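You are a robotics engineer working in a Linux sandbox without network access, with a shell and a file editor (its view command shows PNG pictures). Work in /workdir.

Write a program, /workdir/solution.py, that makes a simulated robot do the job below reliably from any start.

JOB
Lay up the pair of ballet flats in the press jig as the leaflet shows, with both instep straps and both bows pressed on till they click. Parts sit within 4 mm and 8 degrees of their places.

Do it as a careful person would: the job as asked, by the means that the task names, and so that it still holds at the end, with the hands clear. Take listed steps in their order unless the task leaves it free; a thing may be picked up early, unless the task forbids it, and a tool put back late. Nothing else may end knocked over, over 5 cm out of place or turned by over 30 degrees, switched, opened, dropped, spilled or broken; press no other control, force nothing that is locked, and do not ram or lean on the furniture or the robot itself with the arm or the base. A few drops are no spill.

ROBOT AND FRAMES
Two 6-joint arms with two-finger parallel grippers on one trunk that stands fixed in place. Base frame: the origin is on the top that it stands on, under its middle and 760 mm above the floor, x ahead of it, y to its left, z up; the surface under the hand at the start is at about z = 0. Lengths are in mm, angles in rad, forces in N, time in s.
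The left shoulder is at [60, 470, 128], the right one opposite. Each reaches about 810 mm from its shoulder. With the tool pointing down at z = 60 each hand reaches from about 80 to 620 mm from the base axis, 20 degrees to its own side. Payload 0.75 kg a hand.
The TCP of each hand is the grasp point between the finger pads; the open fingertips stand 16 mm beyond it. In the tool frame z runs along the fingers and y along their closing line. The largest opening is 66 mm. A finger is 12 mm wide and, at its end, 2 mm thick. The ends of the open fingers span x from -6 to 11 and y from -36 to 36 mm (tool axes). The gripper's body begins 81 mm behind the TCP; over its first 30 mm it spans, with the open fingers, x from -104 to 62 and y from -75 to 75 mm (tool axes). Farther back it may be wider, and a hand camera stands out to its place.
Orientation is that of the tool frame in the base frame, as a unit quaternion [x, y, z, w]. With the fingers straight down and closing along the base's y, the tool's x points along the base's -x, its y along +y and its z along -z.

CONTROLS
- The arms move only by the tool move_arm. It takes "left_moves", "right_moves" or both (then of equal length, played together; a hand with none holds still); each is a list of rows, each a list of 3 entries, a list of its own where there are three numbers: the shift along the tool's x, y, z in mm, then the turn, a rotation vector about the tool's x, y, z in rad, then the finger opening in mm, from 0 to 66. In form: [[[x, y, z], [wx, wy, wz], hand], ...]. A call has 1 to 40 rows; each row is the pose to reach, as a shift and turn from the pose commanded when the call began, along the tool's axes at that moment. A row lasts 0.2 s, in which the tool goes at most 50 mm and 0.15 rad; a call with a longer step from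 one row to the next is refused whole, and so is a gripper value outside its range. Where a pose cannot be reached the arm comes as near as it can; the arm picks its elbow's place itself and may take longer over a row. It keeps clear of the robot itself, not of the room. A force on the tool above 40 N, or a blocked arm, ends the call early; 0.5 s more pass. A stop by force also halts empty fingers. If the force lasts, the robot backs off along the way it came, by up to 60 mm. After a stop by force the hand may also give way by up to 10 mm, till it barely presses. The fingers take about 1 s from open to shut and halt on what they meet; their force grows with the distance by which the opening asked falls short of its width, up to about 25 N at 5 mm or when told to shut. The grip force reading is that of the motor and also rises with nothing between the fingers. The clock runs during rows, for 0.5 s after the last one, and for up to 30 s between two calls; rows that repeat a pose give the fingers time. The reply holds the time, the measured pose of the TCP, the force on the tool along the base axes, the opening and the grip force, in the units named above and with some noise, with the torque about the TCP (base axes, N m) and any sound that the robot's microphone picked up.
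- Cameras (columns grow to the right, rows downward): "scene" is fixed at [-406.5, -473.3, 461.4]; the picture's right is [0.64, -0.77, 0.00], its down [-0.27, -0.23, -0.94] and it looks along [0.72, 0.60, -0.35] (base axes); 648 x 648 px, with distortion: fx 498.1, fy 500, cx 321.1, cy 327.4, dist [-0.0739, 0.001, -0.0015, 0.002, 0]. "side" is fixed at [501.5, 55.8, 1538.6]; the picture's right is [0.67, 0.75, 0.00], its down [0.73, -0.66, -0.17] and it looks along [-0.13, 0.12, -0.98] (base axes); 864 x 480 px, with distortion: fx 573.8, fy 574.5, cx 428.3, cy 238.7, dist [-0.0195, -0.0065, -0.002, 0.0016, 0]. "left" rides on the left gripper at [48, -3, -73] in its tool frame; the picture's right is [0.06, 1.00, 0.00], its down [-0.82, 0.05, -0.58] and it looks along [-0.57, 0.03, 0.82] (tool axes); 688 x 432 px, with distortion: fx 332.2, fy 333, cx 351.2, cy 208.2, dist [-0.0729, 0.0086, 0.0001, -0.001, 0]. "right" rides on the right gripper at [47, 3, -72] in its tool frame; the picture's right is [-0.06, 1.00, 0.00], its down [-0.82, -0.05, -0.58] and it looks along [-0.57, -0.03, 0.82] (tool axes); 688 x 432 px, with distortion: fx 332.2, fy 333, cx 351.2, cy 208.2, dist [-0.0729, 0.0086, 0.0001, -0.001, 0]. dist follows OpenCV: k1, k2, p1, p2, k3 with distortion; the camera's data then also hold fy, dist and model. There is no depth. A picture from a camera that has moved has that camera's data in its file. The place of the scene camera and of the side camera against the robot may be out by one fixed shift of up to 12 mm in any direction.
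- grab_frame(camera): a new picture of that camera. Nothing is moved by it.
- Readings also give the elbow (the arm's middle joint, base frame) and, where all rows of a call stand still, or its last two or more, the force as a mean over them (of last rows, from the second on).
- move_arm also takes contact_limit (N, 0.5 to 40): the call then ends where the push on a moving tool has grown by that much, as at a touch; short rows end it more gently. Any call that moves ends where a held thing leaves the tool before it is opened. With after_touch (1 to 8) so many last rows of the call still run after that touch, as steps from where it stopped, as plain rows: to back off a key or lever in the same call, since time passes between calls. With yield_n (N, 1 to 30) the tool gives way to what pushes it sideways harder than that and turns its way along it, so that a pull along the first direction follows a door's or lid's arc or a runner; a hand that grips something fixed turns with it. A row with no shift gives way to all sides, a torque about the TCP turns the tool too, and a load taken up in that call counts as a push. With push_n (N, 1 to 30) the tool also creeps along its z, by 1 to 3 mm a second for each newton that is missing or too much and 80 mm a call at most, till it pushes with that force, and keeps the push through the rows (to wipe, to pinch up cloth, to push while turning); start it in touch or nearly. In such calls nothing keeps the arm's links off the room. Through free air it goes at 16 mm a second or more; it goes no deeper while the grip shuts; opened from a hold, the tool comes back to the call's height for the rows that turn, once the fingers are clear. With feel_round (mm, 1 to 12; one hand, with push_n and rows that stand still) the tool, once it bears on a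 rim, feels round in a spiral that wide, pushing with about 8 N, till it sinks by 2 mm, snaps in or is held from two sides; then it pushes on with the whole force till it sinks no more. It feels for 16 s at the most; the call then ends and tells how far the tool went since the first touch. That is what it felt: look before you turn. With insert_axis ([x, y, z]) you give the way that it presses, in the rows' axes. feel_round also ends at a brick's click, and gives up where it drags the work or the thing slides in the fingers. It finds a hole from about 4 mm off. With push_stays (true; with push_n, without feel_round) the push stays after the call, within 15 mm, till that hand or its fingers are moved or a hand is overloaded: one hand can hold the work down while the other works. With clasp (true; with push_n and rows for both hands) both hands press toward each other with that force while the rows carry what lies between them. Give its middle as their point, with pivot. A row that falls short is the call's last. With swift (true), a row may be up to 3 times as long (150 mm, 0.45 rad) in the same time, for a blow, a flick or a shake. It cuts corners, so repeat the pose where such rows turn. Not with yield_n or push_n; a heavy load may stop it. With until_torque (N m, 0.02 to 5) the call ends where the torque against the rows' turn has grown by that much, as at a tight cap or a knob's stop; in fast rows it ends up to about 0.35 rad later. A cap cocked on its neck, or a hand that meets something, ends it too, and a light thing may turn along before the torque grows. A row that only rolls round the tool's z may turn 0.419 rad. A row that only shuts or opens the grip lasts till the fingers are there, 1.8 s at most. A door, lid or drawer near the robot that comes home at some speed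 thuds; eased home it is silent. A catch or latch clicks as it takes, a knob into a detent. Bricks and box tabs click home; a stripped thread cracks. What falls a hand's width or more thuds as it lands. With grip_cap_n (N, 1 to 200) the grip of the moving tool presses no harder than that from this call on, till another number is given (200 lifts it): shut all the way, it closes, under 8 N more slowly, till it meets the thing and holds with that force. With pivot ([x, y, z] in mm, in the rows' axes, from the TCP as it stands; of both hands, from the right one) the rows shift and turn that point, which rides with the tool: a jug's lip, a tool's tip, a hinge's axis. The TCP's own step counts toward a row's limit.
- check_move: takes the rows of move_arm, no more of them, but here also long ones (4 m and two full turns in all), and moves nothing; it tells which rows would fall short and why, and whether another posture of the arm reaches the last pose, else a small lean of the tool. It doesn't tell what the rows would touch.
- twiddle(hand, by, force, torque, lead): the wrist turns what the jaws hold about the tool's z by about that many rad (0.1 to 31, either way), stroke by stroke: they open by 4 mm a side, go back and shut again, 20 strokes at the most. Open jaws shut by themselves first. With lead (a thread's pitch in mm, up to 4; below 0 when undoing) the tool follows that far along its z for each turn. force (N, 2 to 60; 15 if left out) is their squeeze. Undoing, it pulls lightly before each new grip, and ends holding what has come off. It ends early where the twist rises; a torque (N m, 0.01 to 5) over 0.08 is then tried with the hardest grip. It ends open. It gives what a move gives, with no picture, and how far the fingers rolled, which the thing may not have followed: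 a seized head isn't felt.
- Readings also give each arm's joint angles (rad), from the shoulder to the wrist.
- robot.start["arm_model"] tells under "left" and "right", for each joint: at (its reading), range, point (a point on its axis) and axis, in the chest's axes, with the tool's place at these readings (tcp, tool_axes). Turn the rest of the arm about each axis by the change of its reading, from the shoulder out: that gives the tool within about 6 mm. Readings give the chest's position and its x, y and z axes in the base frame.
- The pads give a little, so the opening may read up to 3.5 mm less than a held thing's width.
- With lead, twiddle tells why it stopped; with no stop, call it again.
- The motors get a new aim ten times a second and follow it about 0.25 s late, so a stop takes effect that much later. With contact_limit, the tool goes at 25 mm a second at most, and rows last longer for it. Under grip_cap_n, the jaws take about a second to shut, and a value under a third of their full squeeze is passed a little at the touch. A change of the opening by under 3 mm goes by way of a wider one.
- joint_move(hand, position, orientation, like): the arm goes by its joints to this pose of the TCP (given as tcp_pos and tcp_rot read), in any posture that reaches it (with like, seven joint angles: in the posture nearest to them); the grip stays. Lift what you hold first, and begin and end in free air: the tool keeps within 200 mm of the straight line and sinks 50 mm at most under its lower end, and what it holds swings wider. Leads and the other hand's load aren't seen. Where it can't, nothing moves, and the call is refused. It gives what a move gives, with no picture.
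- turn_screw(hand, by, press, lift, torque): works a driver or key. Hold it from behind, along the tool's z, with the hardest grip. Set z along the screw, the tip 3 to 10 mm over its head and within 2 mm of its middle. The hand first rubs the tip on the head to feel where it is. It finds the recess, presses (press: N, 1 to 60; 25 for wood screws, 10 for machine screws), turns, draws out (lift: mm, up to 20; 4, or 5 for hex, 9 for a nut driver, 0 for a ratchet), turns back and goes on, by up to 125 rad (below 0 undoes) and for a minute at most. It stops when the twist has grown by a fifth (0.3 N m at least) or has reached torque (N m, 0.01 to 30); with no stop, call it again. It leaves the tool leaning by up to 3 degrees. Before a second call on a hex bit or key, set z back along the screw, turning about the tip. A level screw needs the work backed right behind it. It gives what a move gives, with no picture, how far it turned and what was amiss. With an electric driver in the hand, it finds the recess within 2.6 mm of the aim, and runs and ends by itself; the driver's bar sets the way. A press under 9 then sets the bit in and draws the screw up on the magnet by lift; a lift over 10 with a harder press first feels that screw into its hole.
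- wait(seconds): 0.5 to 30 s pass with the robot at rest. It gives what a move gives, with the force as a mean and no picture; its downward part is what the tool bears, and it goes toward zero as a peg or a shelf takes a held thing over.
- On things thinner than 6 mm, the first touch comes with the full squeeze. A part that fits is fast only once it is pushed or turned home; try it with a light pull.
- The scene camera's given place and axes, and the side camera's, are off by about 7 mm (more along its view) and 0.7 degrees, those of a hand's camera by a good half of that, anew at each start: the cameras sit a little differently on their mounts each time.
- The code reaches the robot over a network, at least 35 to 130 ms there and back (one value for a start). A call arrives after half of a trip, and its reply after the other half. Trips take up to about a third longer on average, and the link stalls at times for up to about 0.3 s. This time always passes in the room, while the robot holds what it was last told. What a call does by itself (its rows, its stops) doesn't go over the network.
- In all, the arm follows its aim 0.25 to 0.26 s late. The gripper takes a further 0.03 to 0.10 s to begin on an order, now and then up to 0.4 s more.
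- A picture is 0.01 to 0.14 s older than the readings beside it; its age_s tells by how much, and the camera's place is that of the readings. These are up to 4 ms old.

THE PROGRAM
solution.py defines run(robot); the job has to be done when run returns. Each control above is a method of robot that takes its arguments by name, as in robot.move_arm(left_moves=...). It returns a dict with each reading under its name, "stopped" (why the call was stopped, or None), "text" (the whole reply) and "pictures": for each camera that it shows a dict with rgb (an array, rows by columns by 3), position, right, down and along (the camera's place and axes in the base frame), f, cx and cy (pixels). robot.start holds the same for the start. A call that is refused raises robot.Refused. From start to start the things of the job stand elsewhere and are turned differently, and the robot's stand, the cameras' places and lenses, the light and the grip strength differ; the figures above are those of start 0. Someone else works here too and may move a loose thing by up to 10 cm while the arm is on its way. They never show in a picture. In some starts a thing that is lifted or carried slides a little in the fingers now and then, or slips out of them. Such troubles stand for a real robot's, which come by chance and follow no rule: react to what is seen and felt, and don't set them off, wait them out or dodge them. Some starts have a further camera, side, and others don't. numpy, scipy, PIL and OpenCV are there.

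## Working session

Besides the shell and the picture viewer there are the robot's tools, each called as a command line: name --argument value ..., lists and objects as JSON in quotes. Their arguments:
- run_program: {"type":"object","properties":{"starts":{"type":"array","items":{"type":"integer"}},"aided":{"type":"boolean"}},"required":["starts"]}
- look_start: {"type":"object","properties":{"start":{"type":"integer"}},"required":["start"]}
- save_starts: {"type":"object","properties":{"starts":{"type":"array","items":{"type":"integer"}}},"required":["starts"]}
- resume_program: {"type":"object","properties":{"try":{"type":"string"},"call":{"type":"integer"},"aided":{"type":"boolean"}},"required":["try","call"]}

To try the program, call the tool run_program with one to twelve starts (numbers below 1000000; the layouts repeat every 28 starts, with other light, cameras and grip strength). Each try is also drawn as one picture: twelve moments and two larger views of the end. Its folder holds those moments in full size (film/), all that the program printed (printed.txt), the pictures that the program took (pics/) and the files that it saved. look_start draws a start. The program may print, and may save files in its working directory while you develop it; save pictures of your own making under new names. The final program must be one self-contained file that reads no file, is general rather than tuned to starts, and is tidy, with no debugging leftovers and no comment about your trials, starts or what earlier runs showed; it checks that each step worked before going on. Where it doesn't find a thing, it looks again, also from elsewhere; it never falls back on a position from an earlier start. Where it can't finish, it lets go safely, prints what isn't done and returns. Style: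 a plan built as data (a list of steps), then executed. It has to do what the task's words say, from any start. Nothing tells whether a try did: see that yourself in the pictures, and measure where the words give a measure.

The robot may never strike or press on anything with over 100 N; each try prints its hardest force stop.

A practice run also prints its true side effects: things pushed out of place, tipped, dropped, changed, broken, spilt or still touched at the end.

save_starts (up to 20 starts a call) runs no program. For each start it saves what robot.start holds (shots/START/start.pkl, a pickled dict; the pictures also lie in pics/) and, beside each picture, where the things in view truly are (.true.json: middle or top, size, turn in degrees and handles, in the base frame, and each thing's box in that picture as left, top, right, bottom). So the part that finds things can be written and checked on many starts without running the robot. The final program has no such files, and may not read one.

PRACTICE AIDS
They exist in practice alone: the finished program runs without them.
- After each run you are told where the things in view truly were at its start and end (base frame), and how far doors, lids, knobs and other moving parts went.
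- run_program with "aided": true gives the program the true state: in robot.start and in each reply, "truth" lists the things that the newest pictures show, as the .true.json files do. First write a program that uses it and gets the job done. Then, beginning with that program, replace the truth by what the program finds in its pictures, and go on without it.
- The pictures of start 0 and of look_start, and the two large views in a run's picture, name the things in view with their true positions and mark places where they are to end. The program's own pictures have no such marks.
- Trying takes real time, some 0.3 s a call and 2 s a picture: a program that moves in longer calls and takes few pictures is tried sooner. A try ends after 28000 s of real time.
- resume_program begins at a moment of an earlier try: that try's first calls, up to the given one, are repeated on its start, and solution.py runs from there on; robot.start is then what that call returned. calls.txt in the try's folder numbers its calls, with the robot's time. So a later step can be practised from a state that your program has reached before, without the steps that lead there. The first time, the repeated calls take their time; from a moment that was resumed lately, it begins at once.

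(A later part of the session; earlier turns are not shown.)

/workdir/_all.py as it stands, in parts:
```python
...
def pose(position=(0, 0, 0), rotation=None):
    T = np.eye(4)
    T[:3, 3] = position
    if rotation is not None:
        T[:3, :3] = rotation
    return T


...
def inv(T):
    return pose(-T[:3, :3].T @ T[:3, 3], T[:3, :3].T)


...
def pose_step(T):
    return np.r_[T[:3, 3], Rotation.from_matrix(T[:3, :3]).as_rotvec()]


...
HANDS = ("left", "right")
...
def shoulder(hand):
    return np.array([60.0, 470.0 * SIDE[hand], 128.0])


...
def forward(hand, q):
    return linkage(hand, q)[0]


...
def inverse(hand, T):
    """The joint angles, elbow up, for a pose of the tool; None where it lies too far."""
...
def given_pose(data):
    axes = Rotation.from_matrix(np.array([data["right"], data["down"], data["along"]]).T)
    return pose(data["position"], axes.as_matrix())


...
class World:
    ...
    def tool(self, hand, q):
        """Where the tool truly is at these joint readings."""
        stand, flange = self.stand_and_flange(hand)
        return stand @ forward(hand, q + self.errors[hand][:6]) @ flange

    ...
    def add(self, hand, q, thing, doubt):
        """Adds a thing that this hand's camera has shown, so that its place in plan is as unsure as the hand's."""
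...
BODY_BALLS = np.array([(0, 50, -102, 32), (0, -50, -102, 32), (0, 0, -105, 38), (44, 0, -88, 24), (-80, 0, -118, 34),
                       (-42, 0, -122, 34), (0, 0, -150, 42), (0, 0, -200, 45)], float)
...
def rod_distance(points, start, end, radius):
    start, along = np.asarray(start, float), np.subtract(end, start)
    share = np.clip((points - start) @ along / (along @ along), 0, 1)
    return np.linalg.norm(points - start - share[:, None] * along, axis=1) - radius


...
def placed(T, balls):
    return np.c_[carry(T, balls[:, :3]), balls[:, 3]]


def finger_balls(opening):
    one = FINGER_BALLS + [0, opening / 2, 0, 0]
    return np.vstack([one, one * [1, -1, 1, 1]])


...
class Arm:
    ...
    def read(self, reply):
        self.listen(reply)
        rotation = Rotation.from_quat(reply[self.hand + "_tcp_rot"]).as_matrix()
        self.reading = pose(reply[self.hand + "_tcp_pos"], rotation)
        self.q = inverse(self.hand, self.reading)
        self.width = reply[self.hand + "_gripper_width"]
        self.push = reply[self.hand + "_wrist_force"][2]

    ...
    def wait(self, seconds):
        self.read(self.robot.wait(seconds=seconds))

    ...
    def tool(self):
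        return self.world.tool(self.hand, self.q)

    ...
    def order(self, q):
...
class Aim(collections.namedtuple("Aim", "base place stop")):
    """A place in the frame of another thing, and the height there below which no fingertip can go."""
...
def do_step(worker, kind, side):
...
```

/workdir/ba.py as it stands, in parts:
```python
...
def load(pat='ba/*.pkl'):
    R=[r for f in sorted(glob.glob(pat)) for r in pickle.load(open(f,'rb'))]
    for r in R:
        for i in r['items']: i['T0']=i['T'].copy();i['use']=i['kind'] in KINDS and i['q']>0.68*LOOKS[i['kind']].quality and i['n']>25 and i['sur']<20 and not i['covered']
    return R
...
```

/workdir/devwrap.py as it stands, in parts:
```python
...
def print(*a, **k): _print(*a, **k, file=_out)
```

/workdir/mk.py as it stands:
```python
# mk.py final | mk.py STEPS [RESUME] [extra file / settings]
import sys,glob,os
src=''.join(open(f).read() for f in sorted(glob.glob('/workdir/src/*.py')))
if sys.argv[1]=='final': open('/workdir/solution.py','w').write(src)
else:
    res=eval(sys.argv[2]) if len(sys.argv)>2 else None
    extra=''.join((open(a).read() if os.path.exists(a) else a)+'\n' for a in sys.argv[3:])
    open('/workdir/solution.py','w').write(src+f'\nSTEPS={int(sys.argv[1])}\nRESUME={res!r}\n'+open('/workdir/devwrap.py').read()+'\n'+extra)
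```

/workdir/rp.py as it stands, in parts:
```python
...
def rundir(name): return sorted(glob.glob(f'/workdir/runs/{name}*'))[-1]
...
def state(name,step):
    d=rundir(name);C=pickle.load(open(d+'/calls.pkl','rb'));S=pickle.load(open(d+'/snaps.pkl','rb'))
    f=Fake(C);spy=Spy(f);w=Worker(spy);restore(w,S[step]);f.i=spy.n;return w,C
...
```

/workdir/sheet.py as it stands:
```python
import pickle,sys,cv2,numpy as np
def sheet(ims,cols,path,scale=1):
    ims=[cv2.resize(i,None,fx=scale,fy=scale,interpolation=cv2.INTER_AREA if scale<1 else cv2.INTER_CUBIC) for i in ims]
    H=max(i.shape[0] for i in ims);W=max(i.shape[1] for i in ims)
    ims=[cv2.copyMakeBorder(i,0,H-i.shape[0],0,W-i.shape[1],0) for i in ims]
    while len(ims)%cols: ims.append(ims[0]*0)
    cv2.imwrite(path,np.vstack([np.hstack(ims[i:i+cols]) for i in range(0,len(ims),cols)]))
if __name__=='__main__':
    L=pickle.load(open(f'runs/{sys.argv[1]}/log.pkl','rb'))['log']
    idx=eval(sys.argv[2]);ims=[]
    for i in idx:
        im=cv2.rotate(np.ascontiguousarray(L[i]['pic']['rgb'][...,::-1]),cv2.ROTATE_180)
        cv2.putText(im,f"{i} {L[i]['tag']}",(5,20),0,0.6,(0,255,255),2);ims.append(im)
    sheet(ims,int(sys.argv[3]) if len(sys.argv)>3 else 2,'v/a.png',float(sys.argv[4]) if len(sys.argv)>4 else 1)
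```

```bash
cd /workdir; cat > t16.py <<'E'
from rp import *
ok,bad=pickle.load(open('moves.pkl','rb'))
def feat(m):
    h,q0,c=m[2:5];Ts=[forward(h,q) for q in np.linspace(q0,c,15)];P=np.array([T[:3,3] for T in Ts])
    dev=rod_distance(P,P[0],P[-1]+1e-6,0).max();sink=min(P[0,2],P[-1,2])-P[:,2].min()
    ang=np.degrees(np.arccos(np.clip((Ts[0][2,:3]@Ts[-1][2,:3]),-1,1)))
    return round(dev),round(sink),round(P[:,2].min()),round(ang),round(np.hypot(*(P[-1,:2]-shoulder(h)[:2])))
seen=set()
print('bad: dev sink minz tip r')
for b in bad:
    k=tuple((b[4]*3).round())+tuple((b[3]*1).round())
    if k not in seen and b[0][:3]>'014': seen.add(k);print(b[0][1:3],b[0][-2:],b[1],b[4],feat(b))
print('ok big tip')
for o in ok:
    if np.abs(o[3]-o[4]).max()>.5:
        f=feat(o)
        if f[3]>50 or f[1]>25: print(o[0][1:3],o[0][-2:],o[1],o[3],o[4],f,round(o[5]))
print('ok elbow');seen=set()
for o in ok:
    k=tuple((o[4][[1,2,4]]*8).round())
    if o[4][2]>2.54 and k not in seen: seen.add(k);print(o[0][1:3],o[0][-2:],o[1],o[4],feat(o))
print('ok flange');seen=set()
for o in ok:
    k=tuple((o[4][[4,5]]*3).round())
    if abs(o[4][5])>2.3 and o[4][4]>1.3 and k not in seen: seen.add(k);print(o[0][1:3],o[0][-2:],o[1],o[4])
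E
python3 t16.py
```

```text
bad: dev sink minz tip r
19 41 188 [-0.59  0.02  2.51  2.15  0.6  -2.54] (11, 0, 58, 103, 394)
19 41 258 [-0.57 -0.    2.48  2.01  0.51 -2.39] (122, 0, 57, 93, 394)
20 46 809 [ 1.79  0.16  2.11 -0.53  1.69  2.6 ] (34, 3, 58, 92, 231)
20 46 811 [ 1.79  0.24  2.14 -0.53  1.6   2.66] (39, 5, 67, 92, 232)
20 46 819 [ 1.79  0.24  2.14 -0.53  1.6   2.66] (36, 0, 72, 92, 232)
20 46 853 [ 2.07  0.02  2.49 -0.81  1.35  2.54] (59, 12, 58, 92, 213)
20 46 855 [ 2.07 -0.1   2.46 -0.79  1.45  2.44] (62, 26, 76, 92, 213)
20 46 859 [ 2.07 -0.19  2.41 -0.78  1.55  2.35] (59, 14, 88, 92, 212)
20 46 861 [ 2.07  0.02  2.49 -0.81  1.35  2.54] (54, 4, 66, 92, 213)
20 46 863 [ 2.07 -0.19  2.41 -0.78  1.54  2.35] (59, 28, 104, 92, 212)
20 46 897 [ 2.21  0.14  2.31 -0.7   1.45  2.57] (50, 9, 61, 92, 229)
20 46 899 [ 2.21  0.05  2.28 -0.7   1.55  2.49] (48, 24, 78, 92, 228)
20 46 905 [ 2.21  0.14  2.31 -0.7   1.45  2.57] (47, 2, 69, 92, 229)
20 46 907 [ 2.2  -0.01  2.23 -0.7   1.64  2.41] (46, 25, 106, 92, 233)
20 46 942 [ 2.14  0.05  2.28 -0.75  1.52  2.45] (50, 25, 76, 92, 241)
20 46 950 [ 2.13 -0.01  2.23 -0.76  1.6   2.36] (47, 27, 104, 92, 245)
20 46 984 [ 1.48  0.08  2.4  -0.76  1.4   2.56] (52, 11, 60, 92, 221)
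20 46 986 [ 1.48 -0.02  2.37 -0.75  1.51  2.47] (54, 25, 77, 93, 220)
20 46 992 [ 1.48  0.08  2.4  -0.76  1.4   2.56] (48, 3, 68, 92, 221)
20 46 994 [ 1.48 -0.1   2.33 -0.74  1.59  2.39] (52, 27, 105, 93, 219)
20 46 1028 [ 1.49  0.38  1.9  -0.25  1.79  2.87] (13, 3, 58, 92, 243)
20 46 1029 [ 1.49  0.31  1.88 -0.25  1.88  2.85] (14, 0, 60, 92, 242)
20 46 1037 [ 1.49  0.26  1.84 -0.26  1.97  2.83] (12, 0, 102, 92, 242)
20 46 1070 [ 1.48  0.43  1.81 -0.26  1.82  2.86] (6, 2, 59, 92, 265)
20 46 1071 [ 1.48  0.37  1.78 -0.26  1.91  2.83] (8, 0, 61, 92, 265)
20 47 182 [ 0.67 -0.32  2.58 -0.38  1.13  2.44] (0, 0, 57, 1, 167)
20 47 184 [ 0.67 -0.31  2.58 -0.38  1.13  2.44] (1, 0, 56, 0, 167)
20 47 202 [ 0.7  -0.29  2.58 -0.37  1.13 -0.67] (1, 0, 52, 1, 166)
20 47 204 [ 0.7  -0.29  2.58 -0.37  1.13 -0.67] (1, 0, 53, 0, 166)
20 47 216 [ 0.7  -0.29  2.58 -0.37  1.13 -0.67] (4, 0, 53, 0, 166)
20 47 222 [ 0.54 -0.4   2.61 -0.26  1.04 -0.89] (3, 0, 55, 0, 167)
20 47 227 [ 0.54 -0.4   2.61 -0.26  1.04 -0.89] (8, 0, 55, 0, 167)
20 47 229 [ 0.54 -0.4   2.61 -0.26  1.04 -0.89] (8, 0, 55, 1, 167)
20 47 309 [ 0.15  0.38  1.95 -0.49  1.89  2.81] (27, 23, 73, 108, 240)
20 47 313 [ 0.14  0.34  1.89 -0.52  1.97  2.74] (28, 11, 87, 108, 252)
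20 49 823 [ 0.64  0.16  2.14  0.68  1.7  -2.65] (97, 19, 97, 108, 244)
20 49 833 [ 0.63  0.02  2.04  0.71  1.9  -2.52] (98, 1, 145, 109, 240)
20 53 175 [ 0.63  0.37  2.07  0.63  1.79 -2.7 ] (8, 0, 58, 113, 238)
20 53 176 [ 0.66  0.38  1.97  0.67  1.85 -2.63] (8, 0, 58, 113, 263)
20 53 178 [ 0.63  0.37  2.07  0.63  1.79 -2.7 ] (4, 0, 90, 113, 238)
20 53 180 [ 0.66  0.38  1.97  0.67  1.85 -2.63] (7, 0, 104, 113, 263)
ok big tip
16 41 145 [-1.11  0.46  1.83  1.08  2.08  0.76] [-0.66 -0.43  2.56  0.13  0.3  -0.14] (53, 41, 74, 131, 314) 40
17 41 166 [-1.19  0.57  1.86  1.08  1.96 -2.5 ] [-0.02 -0.5   1.78 -0.    1.85  0.02] (52, 0, 122, 90, 197) 40
19 41 108 [ 1.52 -0.24  2.55 -1.04  1.08  2.19] [0.6  0.17 1.94 0.39 1.66 0.53] (60, 24, 78, 91, 269) 36
19 41 148 [0.6  0.17 1.93 0.33 1.59 0.54] [-0.57  0.    2.48  2.03  0.51 -2.41] (124, 0, 79, 92, 394) 36
19 41 169 [-0.53  0.1   2.45  2.16  0.51 -2.55] [-0.32  0.05  1.42 -0.01  1.67  0.03] (119, 0, 57, 55, 373) 66
19 41 203 [-0.24  0.7   1.01 -0.2   2.15 -0.27] [ 0.29  0.46  1.44  0.59  1.88 -2.39] (33, 7, 123, 93, 376) 66
19 41 215 [ 0.3   0.59  1.55  0.57  1.71 -2.48] [0.63 0.12 2.   0.38 1.61 0.55] (13, 0, 58, 90, 260) 54
20 46 724 [ 0.16  0.05  2.02 -0.75  0.56 -2.08] [ 0.66  0.12  2.1   0.58  1.8  -2.66] (71, 69, 62, 101, 225) 36
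20 46 790 [ 0.68  0.29  2.22  0.59  1.56 -2.79] [ 1.28 -0.62  2.06 -0.    1.73 -0.03] (13, 0, 57, 61, 167) 66
20 46 1115 [ 0.81 -0.06  2.23  0.44  1.47  0.61] [ 1.47  0.49  1.71 -0.27  1.87  2.84] (11, 0, 74, 92, 287) 36
20 46 1166 [ 1.48  0.4   1.98 -0.25  1.71  2.88] [ 1.24 -0.63  2.08 -0.    1.74 -0.02] (23, 0, 53, 59, 160) 66
20 49 810 [-0.13  0.49  1.38  0.13  1.27 -1.74] [-0.34  0.29  1.86  1.08  0.82  1.46] (22, 1, 77, 56, 489) 65
ok elbow
10 34 76 [ 1.14 -0.52  2.57 -0.04  1.08 -0.45] (48, 0, 79, 0, 170)
10 34 78 [ 1.21 -0.41  2.56 -0.02  0.98 -0.36] (1, 0, 63, 2, 190)
10 34 79 [ 1.19 -0.33  2.6  -0.05  0.85 -0.39] (0, 0, 38, 2, 192)
10 34 84 [ 1.19 -0.27  2.63 -0.05  0.77 -0.39] (0, 0, 20, 0, 191)
11 32 267 [ 0.12 -0.55  2.54  0.02  1.17  0.21] (17, 0, 92, 1, 163)
11 32 280 [ 0.1  -0.3   2.6   0.02  0.86  0.19] (0, 0, 32, 0, 187)
12 32 225 [ 0.21 -0.4   2.6   0.01  0.98  0.18] (0, 0, 51, 2, 173)
12 32 243 [ 0.22 -0.57  2.57  0.02  1.17  0.18] (0, 0, 70, 2, 156)
13 30 229 [-0.03 -0.54  2.62  0.06  1.02  0.12] (0, 0, 71, 2, 169)
13 30 230 [-0.05 -0.46  2.67  0.03  0.89  0.09] (0, 0, 45, 2, 171)
13 30 234 [-0.05 -0.4   2.69  0.04  0.82  0.08] (0, 0, 31, 0, 170)
13 30 378 [ 0.33 -0.24  2.55  0.04  0.79  0.5 ] (0, 0, 31, 0, 215)
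14 39 390 [-0.26 -0.33  2.55  0.02  0.94 -0.21] (0, 0, 50, 1, 195)
14 40 183 [ 1.83 -0.29  2.55 -0.05  0.9  -2.81] (0, 0, 42, 1, 200)
14 40 203 [ 2.3  -0.44  2.56 -0.06  1.02 -2.3 ] (0, 0, 42, 2, 184)
14 41 58 [ 1.57 -0.32  2.68 -0.    0.79 -0.25] (0, 0, 20, 1, 174)
14 42 56 [ 1.43 -0.6   2.55 -0.02  1.13 -1.98] (1, 0, 58, 1, 171)
16 41 145 [-0.66 -0.43  2.56  0.13  0.3  -0.14] (53, 41, 74, 131, 314)
19 41 92 [ 1.55 -0.26  2.55 -1.02  1.12  2.2 ] (28, 5, 73, 50, 260)
19 41 93 [ 1.55 -0.09  2.61 -1.13  1.01  2.42] (1, 0, 59, 0, 260)
19 41 96 [ 1.51 -0.01  2.62 -1.21  0.97  2.51] (0, 0, 44, 1, 266)
19 41 103 [ 1.51  0.08  2.63 -1.29  0.92  2.63] (0, 0, 19, 0, 265)
20 47 200 [ 0.63 -0.41  2.54 -0.39  1.24 -0.8 ] (0, 0, 85, 0, 166)
20 47 240 [ 0.22 -0.29  2.58  0.05  0.94  0.18] (0, 0, 36, 1, 178)
20 53 166 [ 0.54 -0.02  2.55  0.83  1.07  0.7 ] (0, 0, 36, 0, 224)
20 53 173 [0.54 0.04 2.55 0.86 1.01 0.64] (0, 0, 18, 1, 229)
ok flange
10 34 49 [ 0.64  0.59  1.2  -0.05  1.36 -2.76]
13 32 641 [ 0.03  0.45  1.13  0.02  1.64 -2.71]
13 32 797 [0.56 0.54 1.21 0.08 1.32 2.8 ]
13 32 980 [ 0.13  0.75  0.63  0.18  2.07 -2.63]
14 41 85 [0.79 0.87 0.67 0.02 1.59 2.93]
14 41 87 [ 0.76  0.72  0.97 -0.01  1.42  2.88]
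17 41 53 [-1.05  0.32  1.99  0.71  1.32 -2.37]
17 41 69 [-1.1   0.27  1.9   0.8   1.59 -2.34]
17 41 115 [-1.18  0.36  1.85  1.01  1.89 -2.37]
20 46 734 [ 0.68  0.39  2.21  0.59  1.48 -2.84]
20 46 1115 [ 1.47  0.49  1.71 -0.27  1.87  2.84]
20 47 183 [ 0.67 -0.43  2.48 -0.36  1.32  2.36]
```

```bash
cd /workdir; cat > t17.py <<'E'
from rp import *
ok,bad=pickle.load(open('moves.pkl','rb'))
def prof(m):
    h,q0,c,wd=m[2:6];T=forward(h,c);B=placed(T,np.vstack([finger_balls(wd),BODY_BALLS]))
    return np.c_[B[:,2],np.hypot(*(B[:,:2]-shoulder(h)[:2]).T)-B[:,3]]
P=np.vstack([prof(o) for o in ok])
for z in range(0,220,15):
    s=P[(P[:,0]>=z)&(P[:,0]<z+15)];print(z,np.sort(s[:,1])[:6].round())
seen=set()
for b in bad:
    p=prof(b);k=tuple((b[4]*5).round())
    if p[:,1].min()<150 and k not in seen: seen.add(k);print(b[0],b[1],b[4],[tuple(x.round().astype(int).tolist()) for x in p[np.argsort(p[:,0])] if x[1]<145])
E
python3 t17.py
cat > x3.py <<'E'
def experiment(w):
    arm=w.arms['left'];arm.read(w.robot.wait(seconds=0.5));q0=arm.q.copy();print(q0)
    for goal in ([1.79,0.16,2.11,-0.53,1.69,2.6],[1.49,0.38,1.9,-0.25,1.79,2.87]):
      for n in (1,2,4):
        try:
            for q in np.linspace(q0,goal,n+1)[1:]: arm.order(q);print('ok',n,q)
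        except Mishap as m: print('refused',n,q)
        for q in np.linspace(arm.q,q0,4)[1:]: arm.order(q)
E
python3 mk.py 18 "('020_start46',('bow',1))" x3.py
```

```text
0 [158. 158. 158. 159. 161. 161.]
15 [153. 154. 154. 154. 157. 157.]
30 [137. 137. 137. 137. 137. 146.]
45 [132. 132. 132. 132. 132. 136.]
60 [124. 124. 124. 124. 124. 128.]
75 [115. 115. 115. 115. 115. 119.]
90 [120. 120. 124. 126. 126. 126.]
105 [100. 101. 101. 101. 101. 101.]
120 [100. 102. 107. 108. 108. 109.]
135 [ 99. 101. 101. 101. 102. 106.]
150 [86. 86. 86. 86. 86. 90.]
165 [76. 87. 88. 91. 91. 91.]
180 [83. 83. 89. 91. 95. 95.]
195 [89. 89. 89. 89. 89. 95.]
210 [65. 81. 90. 92. 93. 94.]
014_start42 54 [ 1.41 -0.44  2.69 -0.04  0.85 -1.97] [(23, 138), (32, 134), (45, 126), (63, 117), (91, 103), (137, 89), (141, 126), (151, 115), (156, 117), (186, 120), (236, 115)]
014_start44 246 [ 0.02 -0.61  2.58  0.08  1.38  0.13] [(83, 101), (86, 120), (92, 101), (95, 120), (105, 102), (108, 121), (123, 101), (126, 121), (150, 98), (154, 118), (192, 65), (195, 100), (199, 120), (200, 96), (208, 144), (244, 101), (292, 108)]
020_start46 853 [ 2.07  0.02  2.49 -0.81  1.35  2.54] [(130, 132)]
020_start46 855 [ 2.07 -0.1   2.46 -0.79  1.45  2.44] [(166, 132)]
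020_start46 859 [ 2.07 -0.19  2.41 -0.78  1.55  2.35] [(197, 131)]
020_start47 182 [ 0.67 -0.32  2.58 -0.38  1.13  2.44] [(43, 132), (51, 128), (65, 122), (81, 115), (107, 106), (149, 102), (154, 139), (186, 130), (195, 142), (197, 123)]
020_start47 202 [ 0.7  -0.29  2.58 -0.37  1.13 -0.67] [(40, 129), (48, 126), (60, 122), (77, 116), (102, 108), (144, 105), (149, 141), (150, 137)]
020_start47 222 [ 0.54 -0.4   2.61 -0.26  1.04 -0.89] [(42, 131), (50, 127), (63, 122), (81, 115), (108, 104), (151, 135), (152, 95), (157, 134), (201, 133), (249, 134)]
```

resume_program --try "020_start46" --call 810 --aided true

```text
start 46: the program ran to its end; ended at 823 s after 35 calls; force stops 0; side effects: bf bow l is still touched; picture: runs/021_start46/film.png
truly, at the start (base frame, mm): low heel middle [584.0, 353.0, 7.0], turned -79.0 degrees; left cup sole middle [265.0, 333.0, 7.0], turned -86.0 degrees; steel shank middle [367.0, 506.0, 17.0], turned -106.0 degrees; forefoot cushion middle [297.0, 525.0, 17.0], turned -106.0 degrees; left insole middle [283.0, 446.0, 17.0], turned -106.0 degrees; gel heel pad middle [237.0, 542.0, 18.0], turned -106.0 degrees; left pink upper middle [257.0, 216.0, 22.0], turned -83.0 degrees; low heel middle [596.0, -237.0, 7.0], turned -73.0 degrees; right cup sole middle [348.0, -170.0, 7.0], turned -91.0 degrees; steel shank middle [246.0, -372.0, 17.0], turned -85.0 degrees; forefoot cushion middle [318.0, -366.0, 17.0], turned -85.0 degrees; right insole middle [293.0, -288.0, 17.0], turned -85.0 degrees; gel heel pad middle [380.0, -360.0, 18.0], turned -85.0 degrees; right pink upper middle [146.0, -184.0, 22.0], turned 180.0 degrees; instep strap middle [445.0, 212.0, 15.0], turned 121.0 degrees; white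 bow middle [527.0, 474.0, 5.0], turned -67.0 degrees
truly, at the end (base frame, mm): low heel middle [248.0, 102.0, 17.0], turned -89.0 degrees; left cup sole middle [319.0, 101.0, 25.0], turned -91.0 degrees; steel shank middle [300.0, 101.0, 23.0], turned 90.0 degrees; forefoot cushion middle [360.0, 101.0, 23.0], turned -90.0 degrees; left insole middle [319.0, 101.0, 27.0], turned -91.0 degrees; gel heel pad middle [252.0, 101.0, 28.0], turned -91.0 degrees; left pink upper middle [319.0, 101.0, 50.0], turned -91.0 degrees; low heel middle [248.0, -2.0, 17.0], turned -90.0 degrees; right cup sole middle [319.0, -2.0, 25.0], turned -90.0 degrees; steel shank middle [301.0, -2.0, 23.0], turned -90.0 degrees; forefoot cushion middle [360.0, -2.0, 23.0], turned -90.0 degrees; right insole middle [318.0, -3.0, 27.0], turned -90.0 degrees; gel heel pad middle [252.0, -2.0, 28.0], turned 90.0 degrees; right pink upper middle [319.0, -2.0, 50.0], turned -90.0 degrees; instep strap middle [307.0, 103.0, 62.0], turned -90.0 degrees; white bow middle [247.0, 473.0, 286.0], turned -89.0 degrees
```

```bash
cd /workdir; cut -c1-200 runs/021_start46/log.txt | grep -v REFUSED; grep -n "STEP heel 1" -A75 runs/020_start53/log.txt | cut -c1-170 | grep -v "open " | head -70
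```

```text
[ 0.8  -0.07  2.24  0.45  1.47  0.62]
refused 1 [ 1.79  0.16  2.11 -0.53  1.69  2.6 ]
ok 2 [ 1.29  0.05  2.18 -0.04  1.58  1.61]
ok 2 [ 1.79  0.16  2.11 -0.53  1.69  2.6 ]
ok 4 [ 1.05 -0.01  2.21  0.2   1.52  1.11]
ok 4 [ 1.29  0.05  2.18 -0.04  1.58  1.61]
ok 4 [ 1.54  0.1   2.14 -0.29  1.63  2.1 ]
ok 4 [ 1.79  0.16  2.11 -0.53  1.69  2.6 ]
refused 1 [ 1.49  0.38  1.9  -0.25  1.79  2.87]
ok 2 [1.14 0.16 2.07 0.1  1.63 1.74]
ok 2 [ 1.49  0.38  1.9  -0.25  1.79  2.87]
ok 4 [0.97 0.04 2.16 0.27 1.55 1.18]
ok 4 [1.14 0.16 2.07 0.1  1.63 1.74]
ok 4 [ 1.32  0.27  1.99 -0.08  1.71  2.31]
ok 4 [ 1.49  0.38  1.9  -0.25  1.79  2.87]
END call 724 real 42 cpu 1
8:STEP heel 1 call 49 real 131 cpu 27
9-     hold left cost 2.9 [ 7.   0.   1.8  5.5  0.  45.6] lean 16
10-   pic21 c52 pick<pick insole:0.97/80/3/3 strap:0.94/73/2/2 tray:0.63/49/12/12 bow:0.73/73/1/1 heel:0.96/91/0/0
11-     c56 approach off [-0.3 -0.2 -1.8] yaw 0.4 trim [ 1  2  1 -3 -1  2] F3
12-   pic22 c57 pick<pick bow:0.77/111/1/1 heel:0.95/193/1/1
14-     c61 approach off [0.  0.6 1.4] yaw -2.5 trim [ 1  1 -1 -5  2  1] F3
15-     c62 l lower  tip [587.7 373.4   4.4] off [0.7 0.3 0.5] dq [ 0  3 -7 -2  5  0] F4 w58.0
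17-     c65 l rise   tip [587.4 373.2  43.2] off [ 0.1  0.9 -0. ] dq [ 0  0  0 -4  0  1] F-5 w44.6
18-   pic23 c68 look_with_load<bring_near jig:0.82/189/11/11 upper:0.67/350/6/6 heel*:1.00/170/1/14
19-     c71 approach off [ 0.3  0.5 -0.6] yaw 5.6 trim [-1  2 -2  2  4  1] F2
20-   pic24 c72 look_with_load<line_up jig:0.76/224/1/1 upper:0.55/243/5/5 heel*:0.92/171/0/0
21-     c75 approach off [-0.5 -0.1 -0.6] yaw -0.2 trim [1 1 1 0 0 5] F3
22-     c78 approach off [ 0.6 -0.1  0.9] yaw -2.6 trim [ 0  1 -2  1  3  0] F3
23-     c81 approach off [ 0.1 -0.1  0.3] yaw 0.5 trim [-1 -1  2  1 -3  1] F3
24-     c82 l lower  tip [258.2  53.   18.2] off [-0.1  0.   1. ] dq [ 0 -3  1  1 -1  2] F5 w44.6
25-   pic25 c83 look_with_load<put jig:0.75/230/4/4 upper:0.50/131/6/6 heel*:0.93/170/0/0
26-     c85 l rise   tip [258.6  51.9  43.6] off [-1.4  0.1  0.2] dq [3 0 0 2 4 4] F-6 w44.6
27-     c88 approach off [-0.4 -0.3 -0.2] yaw -4.2 trim [ 1  0  1 -1 -3  0] F3
28-   pic26 c89 look_with_load<line_up jig:0.76/221/1/1 upper:0.51/247/4/4 heel*:0.93/171/0/0
29-     c92 approach off [-0.1 -0.4 -0.1] yaw 0.8 trim [ 0 -1  2  2 -5 -2] F3
30-     c93 l lower  tip [258.5  53.2  19. ] off [0.2 0.  1.7] dq [ 2 -1 -4 -4  8  8] F5 w44.6
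31-   pic27 c94 look_with_load<put jig:0.75/224/1/1 upper:0.50/136/5/5 heel*:0.95/115/0/0
32-     c96 l rise   tip [259.1  51.7  44.1] off [-1.3 -0.2 -0. ] dq [ 4  0  0 -2  2  5] F-6 w44.6
33-     c99 approach off [0.  0.3 0.5] yaw 4.1 trim [-1 -1  1  4 -3 -1] F3
34-   pic28 c100 look_with_load<line_up jig:0.73/248/2/2 upper:0.54/223/3/3 heel*:0.89/116/1/1
35-     c103 approach off [ 0.1 -0.3 -0.5] yaw -1.7 trim [ 0  1  0  0 -1  2] F2
36-     c104 l lower  tip [257.7  52.7  18.5] off [-0.5 -0.3  1.2] dq [ 2 -2 -1 -2  3 -2] F6 w44.6
37-   pic29 c105 look_with_load<put jig:0.73/227/1/1 upper:0.50/135/4/4 heel*:0.93/171/0/0
38-     c107 l rise   tip [259.1  51.5  43.7] off [-0.6 -0.1  0.1] dq [ 1  0 -1  1  3  3] F-6 w44.6
39-     c110 approach off [-0.3  0.7 -0.2] yaw -1.6 trim [-1 -1  1  4 -2 -2] F2
40-   pic30 c111 look_with_load<line_up jig:0.74/217/2/2 upper:0.53/206/3/3 heel*:0.92/170/1/1
41-     c114 approach off [ 0.1 -0.6  0.1] yaw -2.5 trim [ 1  0  0 -2 -1  1] F3
42-     c117 approach off [ 0.2  0.6 -0.6] yaw 4.3 trim [-1  0  3  2 -4  0] F3
43-     c120 approach off [-0.1 -0.1  0.1] yaw -0.2 trim [ 1 -1  4 -2 -6  4] F3
44-     c121 l lower  tip [258.3  52.1  19.3] off [ 0.1 -0.7  2. ] dq [ 2 -2 -3 -4  4  2] F6 w44.6
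45-   pic31 c122 look_with_load<put jig:0.75/228/2/2 upper:0.49/137/3/3 heel*:0.81/171/0/0
46-     c124 l rise   tip [259.4  50.9  44.1] off [-0.8  0.1 -0.2] dq [1 0 0 1 2 2] F-5 w44.6
47-     c127 approach off [-0.2 -0.5  0.5] yaw -3.8 trim [ 1  0  0 -1 -1  1] F3
48-   pic32 c128 look_with_load<line_up jig:0.76/217/3/3 upper:0.52/210/3/3 heel*:0.96/116/0/0
49-     c131 approach off [0.7 0.1 0.1] yaw 1.2 trim [ 0  0  1  0 -3 -1] F3
50-     c134 approach off [-0.5  0.2  0.5] yaw 7.2 trim [ 0 -2  1  1 -2  4] F4
51-     c137 approach off [-0.3  0.  -0.5] yaw -1.0 trim [ 0 -2  4  0 -6  4] F3
52-     c138 l lower  tip [258.3  52.2  18.9] off [ 0.  -0.5  1.6] dq [ 0 -1 -4  3  4 -4] F6 w44.6
53-   pic33 c139 look_with_load<put jig:0.74/229/2/2 upper:0.49/145/3/3 heel*:0.92/171/0/0
54-     c141 l rise   tip [259.2  50.3  44.4] off [-1.2 -0.6  0.2] dq [ 2  1 -3  2  5  2] F-6 w44.6
55-heel: the heel does not come to its place
56-     c144 l rise   tip [257.9  50.   85.3] off [-0.9 -0.2  0.2] dq [ 0 -1  0  6  0 -5] F-5 w44.6
57-     c147 l lower  tip [135.4 263.3  42. ] off [-0.1 -1.1  1.3] dq [-2  2 -8  5  9 -9] F4 w44.6
58-     c148 l lower  tip [135.8 263.   19.1] off [ 0.3 -1.4  0.9] dq [-1  3 -8  2  7 -6] F4 w44.6
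59-     c149 l lower  tip [135.5 263.4   4.2] off [ 0.  -0.9  1. ] dq [-1  1 -6  4  7 -9] F8 w44.6
60-     c150 l lower  tip [135.6 263.3   4.2] off [ 0.1 -1.1  2.1] dq [ 1 -3 -7  2 10 -9] F10 w44.6
62-     c153 l rise   tip [136.  263.1  38.2] off [-0.  -0.4  0.1] dq [-1  2 -3  2  2  4] F-6 w55.9
64-   LOST heel [130. 260.   0.]
65-     strays 1 heel+1 top0 [130.5 257.    6. ] yaw 39 lean 4 q0.94; heel+1 top2 [130.5 257.2   5.9] yaw -142 lean 2 q0.94; heel+1 top1 [135.1 258.3  26.6] yaw -59 lean 
66-   pic34 c156 search<search jig:0.70/207/1/1 insole:0.98/239/0/0 upper:0.73/105/0/0 tray:0.79/94/1/1 upper:0.84/144/0/0
67-   pic35 c158 look_closely<looks_round upper:0.76/156/1/1
68-   pic36 c160 look_closely<looks_round sole:0.87/126/2/2 jig:0.71/106/0/0
69-     strays 3 heel+1 top2 [130.4 257.4   3.9] yaw -142 lean 0 q0.99; heel+1 top0 [130.  256.9   4.2] yaw 38 lean 0 q0.98; heel+1 top0 [131.1 257.4   4.1] yaw 38 lean 0
70-   pic37 c162 look_closely<looks_round 
71-   SEARCH heel 4 views cpu 4: heel+1 top2 [130.4 256.9   3.7] yaw -142 lean 0 q0.99 TRUE [130.0, 256.0, 7.0] 38.0 tilt 0
72-   RELAY heel+1 top2 [130.4 256.9   3.7] yaw -142 lean 0 q0.99
73-     hold left cost 28.1 [-7.   0.   0.2  3.7  0.  45.6] lean 42
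74-   pic38 c164 pick<pick heel:0.97/132/1/1
75-     c167 approach off [ 1.5 -0.5 -0. ] yaw -5.8 trim [-1  0  0 -2 -4 -2] F3
76-   pic39 c168 pick<pick heel:0.81/188/1/1
78-     c170 l lower  tip [136.3 260.9   5.5] off [ 0.4 -0.5  1.1] dq [ 2 -4 -3 -3  3  4] F4 w57.9
79-     c171 l lower  tip [136.6 260.3   5. ] off [ 0.7 -1.1  1.7] dq [ 2 -5 -3 -1  3  6] F10 w57.9
81-     c174 l rise   tip [137.7 260.1  44.8] off [ 0.9 -0.2 -0. ] dq [-2  1 -1  1 -1 -2] F-5 w44.8
82-   REFUSED 175 joint_move it found no way there; nothing moved
83-   REFUSED 176 joint_move it found no way there; nothing moved
```

```bash
cd /workdir; cat > t18.py <<'E'
from rp import *
run,step=sys.argv[1],eval(sys.argv[2]);last=int(sys.argv[3])
w,C=state(run,step)
_m=Aim.miss
def miss(self,arm):
    m=_m(self,arm);print('  c',w.robot.n,sys._getframe(1).f_code.co_name,'miss %.2f'%m,'rel',(pose_step(inv(self.target)@arm.tool@arm.load.pose)*[1,1,1,57,57,57]).round(1),'inhand',(pose_step(arm.hold.tool@arm.load.pose)*[1,1,1,57,57,57]).round(1))
    if w.robot.n>last: sys.exit()
    return m
Aim.miss=miss
do_step(w,*step)
E
python3 t18.py 020_start53 "('heel',1)" 125 | grep -v pic; python3 t18.py 020_start49 "('heel',1)" 110 | grep -v pic;  python3 t18.py 020_start47 "('heel',1)" 100 | grep -v pic | head -20; python3 t18.py 020_start48 "('heel',-1)" 120 | grep -v pic | head -20
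```

```text
     hold left cost 2.9 [ 7.   0.   1.8  5.5  0.  45.6] lean 16
  c 72 line_up miss 2.33 rel [ 2.1 -0.9 18.  -0.1 -0.   0.3] inhand [-2.6 -0.2 -0.7 -0.6  0.7  0.6]
  c 75 line_up miss 0.58 rel [-0.4 -0.2 17.7 -0.2 -0.2 -0.1] inhand [-2.6 -0.2 -0.7 -0.6  0.7  0.6]
  c 78 line_up miss 0.63 rel [ 0.7 -0.  19.2  0.   0.  -0.1] inhand [-2.6 -0.2 -0.7 -0.6  0.7  0.6]
  c 81 line_up miss 0.27 rel [ 0.1 -0.2 18.6 -0.4 -0.1 -0.1] inhand [-2.6 -0.2 -0.7 -0.6  0.7  0.6]
  c 83 put miss 2.09 rel [ 1.7 -1.2  4.5 -0.5 -0.3 -0. ] inhand [-2.6 -0.2 -0.7 -0.9  0.6  0.5]
  c 89 line_up miss 2.53 rel [ 1.8 -1.5 18.3 -0.1 -0.2 -0.3] inhand [-2.6 -0.2 -0.7 -1.   0.6  0.5]
  c 92 line_up miss 0.49 rel [-0.1 -0.4 18.2 -0.3  0.2 -0. ] inhand [-2.6 -0.2 -0.7 -1.   0.6  0.5]
  c 94 put miss 2.68 rel [ 2.3 -1.2  5.2  0.2 -0.3  0.2] inhand [-2.5 -0.2 -0.7 -0.8  0.7  0.5]
  c 100 line_up miss 2.57 rel [ 2.4 -0.8 18.9  0.1  0.   0.3] inhand [-2.5 -0.2 -0.7 -0.9  0.6  0.5]
  c 103 line_up miss 0.45 rel [ 0.4 -0.2 18.   0.2 -0.3 -0. ] inhand [-2.5 -0.2 -0.7 -0.9  0.6  0.5]
  c 105 put miss 2.25 rel [ 1.7 -1.3  4.7  0.1 -0.3 -0.2] inhand [-2.5 -0.2 -0.7 -0.9  0.6  0.5]
  c 111 line_up miss 1.93 rel [ 1.9 -0.5 18.3  0.1 -0.   0. ] inhand [-2.5 -0.2 -0.6 -1.   0.5  0.5]
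  c 114 line_up miss 0.67 rel [ 0.3 -0.5 18.5  0.1 -0.4 -0.1] inhand [-2.5 -0.2 -0.6 -1.   0.5  0.5]
  c 117 line_up miss 0.62 rel [ 0.1  0.5 17.8 -0.2  0.3  0.2] inhand [-2.5 -0.2 -0.6 -1.   0.5  0.5]
  c 120 line_up miss 0.15 rel [ 0.  -0.1 18.5 -0.  -0.3 -0. ] inhand [-2.5 -0.2 -0.6 -1.   0.5  0.5]
  c 122 put miss 3.14 rel [ 1.9 -2.1  5.7  1.3 -3.3 -0.5] inhand [-2.6 -0.3 -0.2  0.4 -2.4  0.2]
  c 128 line_up miss 2.45 rel [ 1.8 -1.4 19.1  1.2 -1.4 -0.3] inhand [-2.6 -0.2 -0.5 -0.1 -0.7  0.3]
     hold left cost 1.6 [ 7.   0.   1.8  5.5  0.  45.6] lean 8
  c 68 line_up miss 2.72 rel [-0.6 -2.6 19.2  0.  -0.  -0.1] inhand [-0.4 -0.1 -0.5  0.2  0.2 -0. ]
  c 71 line_up miss 0.60 rel [-0.1  0.5 18.  -0.4 -0.2 -0.1] inhand [-0.4 -0.1 -0.5  0.2  0.2 -0. ]
  c 74 line_up miss 0.14 rel [-0.1 -0.1 18.6 -0.1 -0.2 -0. ] inhand [-0.4 -0.1 -0.5  0.2  0.2 -0. ]
  c 76 put miss 3.32 rel [-1.9 -2.6  5.2  0.  -0.1 -0.2] inhand [-0.4 -0.1 -0.4  0.4  0.1 -0.1]
  c 82 line_up miss 2.36 rel [-1.  -1.8 18.2 -2.7 -0.8 -0.6] inhand [-0.7  0.  -0.6 -2.1 -0.6 -0.8]
  c 85 line_up miss 0.36 rel [ 0.2 -0.1 18.8 -0.1  0.1 -0.3] inhand [-0.7  0.  -0.6 -2.1 -0.6 -0.8]
  c 87 put miss 2.91 rel [ 0.  -2.1  5.6  2.2  0.6  1.1] inhand [-0.3 -0.1 -0.2  0.4  0.2  0.1]
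  c 93 line_up miss 1.66 rel [-1.3 -1.  18.8 -1.7 -1.1 -0. ] inhand [-0.6  0.1 -0.2 -3.  -1.5 -0.7]
  c 96 line_up miss 0.41 rel [-0.  -0.3 18.7 -1.1 -1.   0.1] inhand [-0.6  0.1 -0.2 -3.  -1.5 -0.7]
  c 98 put miss 3.52 rel [-1.3 -2.8  6.8  1.5 -1.1  0.4] inhand [-0.2 -0.   0.3  0.  -1.8 -0. ]
  c 104 line_up miss 1.89 rel [-0.6 -1.4 19.2  0.8 -0.7  0.3] inhand [-0.2 -0.   0.2 -0.5 -1.6  0.2]
  c 107 line_up miss 1.54 rel [ 0.4 -0.6 19.8  3.   1.   0.8] inhand [-0.2 -0.   0.2 -0.5 -1.6  0.2]
  c 110 line_up miss 1.73 rel [ 0.6 -0.8  6.9  2.9  0.8  0.7] inhand [-0.2 -0.   0.2 -0.5 -1.6  0.2]
  c 113 line_up miss 1.73 rel [ 0.6 -0.8  6.9  2.9  0.8  0.7] inhand [-0.2 -0.   0.2 -0.5 -1.6  0.2]
     hold left cost 0.8 [ 7.   0.   1.8  5.5  0.  45.6] lean 0
  c 69 line_up miss 3.25 rel [ 3.   1.1 18.4 -0.1 -0.2  0.1] inhand [-0.8 -0.1 -0.1 -0.   0.1  0.2]
  c 72 line_up miss 1.16 rel [-1.1  0.1 18.   0.   0.1 -0. ] inhand [-0.8 -0.1 -0.1 -0.   0.1  0.2]
  c 75 line_up miss 0.55 rel [ 0.5 -0.4 19.4 -0.2 -0.2  0. ] inhand [-0.8 -0.1 -0.1 -0.   0.1  0.2]
  c 77 put miss 2.25 rel [ 2.1 -0.2  4.7  0.1  0.4  0.2] inhand [-0.8 -0.1 -0.1 -0.1  0.4  0.2]
  c 83 line_up miss 2.74 rel [ 2.7  0.6 19.1 -0.  -0.1  0. ] inhand [-0.8 -0.1 -0.2 -0.1  0.3  0.2]
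  c 86 line_up miss 0.54 rel [ 0.4 -0.3 18.8  0.1  0.2  0.1] inhand [-0.8 -0.1 -0.2 -0.1  0.3  0.2]
  c 89 line_up miss 0.88 rel [ 0.4  0.6 19.  -0.1 -0.2 -0.3] inhand [-0.8 -0.1 -0.2 -0.1  0.3  0.2]
  c 92 line_up miss 0.17 rel [ 0.2  0.1 18.9 -0.1  0.  -0. ] inhand [-0.8 -0.1 -0.2 -0.1  0.3  0.2]
  c 94 put miss 2.45 rel [ 2.3 -0.3  4.8 -0.2  0.1  0.4] inhand [-0.8 -0.1 -0.1 -0.2  0.5  0.2]
  c 100 line_up miss 2.31 rel [ 2.2  0.7 18.9  0.1 -0.2  0. ] inhand [-0.8 -0.1 -0.2 -0.2  0.4  0.3]
  c 103 line_up miss 0.36 rel [-0.3 -0.2 19.5  0.2  0.  -0. ] inhand [-0.8 -0.1 -0.2 -0.2  0.4  0.3]
     hold right cost 1.7 [ 7.   0.   1.8  5.5  0.  45.6] lean 8
  c 99 line_up miss 1.13 rel [ 0.4  1.  19.1 -0.2  0.1  0. ] inhand [-1.2  0.   0.   0.1  0.2 -0.2]
  c 102 line_up miss 0.75 rel [-0.5  0.4 18.2  0.3  0.1 -0. ] inhand [-1.2  0.   0.   0.1  0.2 -0.2]
  c 105 line_up miss 0.47 rel [-0.   0.4 19.   0.1  0.1 -0.2] inhand [-1.2  0.   0.   0.1  0.2 -0.2]
  c 107 put miss 0.90 rel [ 0.5  0.7  5.2 -0.2  0.1 -0.1] inhand [-1.2  0.   0.  -0.   0.1 -0.2]
   sits heel 2 free 1.1 1.9 0.90 0.92 seated 0.86/15 0.92/1
   sits heel 3 free 1.1 2.7 0.90 0.92 0.85 seated 0.88/14 0.92/1 0.85/7
   sits heel 4 free 1.3 2.5 0.90 0.92 0.85 0.87 seated 0.89/13 0.93/1 0.85/7 0.73/2
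   sits heel 5 free 1.4 2.8 0.90 0.92 0.85 0.87 0.84 seated 0.87/13 0.93/1 0.77/3 0.72/2 0.82/4
heel: the heel does not sit in its place
   sits heel 2 free 1.1 3.1 0.89 0.87 seated 0.82/3 0.85/6
   sits heel 3 free 1.1 2.9 0.89 0.87 0.89 seated 0.85/3 0.86/7 0.90/3
   sits heel 4 free 1.1 2.9 0.89 0.87 0.89 0.84 seated 0.79/3 0.83/9 0.91/2 0.85/2
   sits heel 5 free 1.1 3.0 0.89 0.87 0.89 0.84 0.82 seated 0.87/4 0.86/8 0.90/3 0.85/2 0.70/2
     hold left cost 1.4 [ 7.   0.   4.1  5.5  0.  45.6] lean 2
  c 155 line_up miss 0.58 rel [ 0.4  0.4 16.9  0.2 -0.   0.1] inhand [ 0.7 -0.   0.3  0.1 -0.8  0.1]
```

```bash
cd /workdir; grep -n "sight.q\|given_mount" old/src4/*.py | cut -c1-200; cat > t19.py <<'E'
from rp import *
for run in sorted(glob.glob('runs/020_*')):
    C=pickle.load(open(run+'/calls.pkl','rb'));S=C['start']
    def rd(r,h): return pose(r[h+'_tcp_pos'],Rotation.from_quat(r[h+'_tcp_rot']).as_matrix())
    for h in HANDS:
        M=inv(rd(S,h))@given_pose(S['pictures'][h]);D=[];E=[];last=S
        for e in C['log']:
            nm,kw,r=e
            if isinstance(r,str): continue
            if nm=='grab_frame':
                if kw['camera']==h and lastnm=='wait':
                    D.append(pose_step(inv(rd(last,h))@given_pose(r['pictures'][h])@inv(M)))
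            else: last=r
            lastnm=nm
        D=np.array(D)*[1,1,1,1e3,1e3,1e3];print(run[-2:],h[0],len(D),np.median(D,0),D.std(0))
print([k for k in r.keys()])
E
python3 t19.py
```

```text
old/src4/j_arm.py:37:        self.given_mount = inv(self.reading) @ given_pose(robot.start["pictures"][hand])
old/src4/l_worker.py:49:        q = inverse(arm.hand, picture.given_pose @ inv(arm.given_mount))
old/src4/l_worker.py:55:        arm.q = sight.q
old/src4/l_worker.py:74:        self.world.mounts[arm.hand], _ = fit_mount(fingers, arm.given_mount)
46 l 36 [ 0.29 -0.14 -0.02 -0.66 -0.38  0.37] [0.47 0.94 0.42 1.05 1.14 0.77]
46 r 21 [-0.02 -0.02 -0.28 -0.43 -0.1  -1.14] [0.49 0.38 0.21 0.9  0.76 0.71]
47 l 25 [0.27 0.08 0.23 0.86 0.2  0.88] [0.95 0.45 0.16 0.7  0.78 0.89]
47 r 24 [-0.09  0.26  0.18 -0.93  0.16 -0.73] [0.48 0.52 0.19 0.86 1.01 0.94]
48 l 21 [-0.02  0.03  0.07 -0.03  0.73  0.82] [0.53 0.15 0.13 1.52 0.78 0.7 ]
48 r 20 [ 0.26  0.1  -0.16  0.5  -0.96 -1.46] [0.39 0.43 0.14 1.71 1.07 0.68]
49 l 26 [-0.25  0.62  0.1  -1.6   0.75  1.1 ] [0.47 0.61 0.13 0.94 0.99 0.8 ]
49 r 20 [-0.17  0.1   0.01 -0.69 -0.27 -0.41] [0.31 0.33 0.22 0.87 0.97 0.82]
50 l 22 [-0.07  0.16  0.2   0.64 -0.47  0.19] [0.52 0.61 0.21 1.01 0.9  0.73]
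50 r 17 [ 0.4  -0.02 -0.04 -1.3  -1.47 -0.75] [0.27 0.34 0.19 0.9  0.56 0.64]
51 l 22 [ 0.09  0.08  0.26 -0.92 -1.28 -0.17] [0.42 0.34 0.21 0.8  0.61 0.8 ]
51 r 18 [ 0.13 -0.09 -0.04 -1.51  0.34 -0.51] [0.2  0.27 0.14 0.81 0.77 0.72]
52 l 19 [ 0.    0.35  0.16 -0.3  -0.79  1.29] [0.6  0.13 0.18 0.94 1.17 0.8 ]
52 r 18 [ 0.38 -0.32  0.15  0.1  -0.23 -0.16] [0.47 0.29 0.17 0.95 1.35 0.83]
53 l 27 [ 0.38  0.12  0.14 -0.37  0.2   0.87] [0.66 0.71 0.2  1.29 1.52 1.01]
53 r 18 [-0.2  -0.17  0.06 -0.87 -0.55  1.2 ] [0.38 0.3  0.18 0.8  0.98 0.9 ]
['stopped', 'text', 'clock', 'left_tcp_pos', 'left_tcp_rot', 'left_wrist_force', 'left_moment', 'left_gripper_width', 'left_gripper_force', 'left_joint angles', 'left_elbow', 'right_tcp_pos', 'right_tcp_rot', 'right_wrist_force', 'right_moment', 'right_gripper_width', 'right_gripper_force', 'right_joint angles', 'right_elbow', 'chest position', 'chest axes', 'truth', 'pictures']
```

```bash
cd /workdir; cat > t19.py <<'E'
from rp import *
run,a,b=sys.argv[1],int(sys.argv[2]),int(sys.argv[3]);h=sys.argv[4]
C=pickle.load(open(rundir(run)+'/calls.pkl','rb'));S=C['start']
def rd(r,h): return pose(r[h+'_tcp_pos'],Rotation.from_quat(r[h+'_tcp_rot']).as_matrix())
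M=inv(rd(S,h))@given_pose(S['pictures'][h])
np.set_printoptions(precision=4,suppress=True)
for i,e in enumerate(C['log'][a-1:b],a):
    nm,kw,r=e
    if isinstance(r,str): continue
    s=f"{i} {nm[:5]} t{r['clock']:.2f} {np.array(r[h+'_tcp_pos'])} {(inverse(h,rd(r,h))*1000).round()}"
    if nm=='grab_frame': s+=f" pic {(given_pose(r['pictures'][h])@inv(M))[:3,3].round(1)}"
    if nm=='joint_move': s+=f" cmd {(np.delete(kw['like'],2)*1000).round()}"
    print(s)
E
python3 t19.py 020_start53 69 105 left
```

```text
69 joint t95.70 [254.   56.4  64.8] [ 1242.   381.  1626.  -289.  1073. -1694.] cmd [ 1244.   374.  1630.  -296.  1065. -1688.]
70 joint t96.50 [251.1  54.4  45.6] [ 1255.   412.  1650.  -312.  1024. -1662.] cmd [ 1256.   406.  1653.  -318.  1013. -1664.]
71 wait t97.90 [251.1  54.9  44.1] [ 1254.   414.  1652.  -311.  1022. -1665.]Traceback (most recent call last):
  File "/workdir/t19.py", line 10, in <module>
    s=f"{i} {nm[:5]} t{r['clock']:.2f} {np.array(r[h+'_tcp_pos'])} {(inverse(h,rd(r,h))*1000).round()}"
                       ~^^^^^^^^^
KeyError: 'clock'
```

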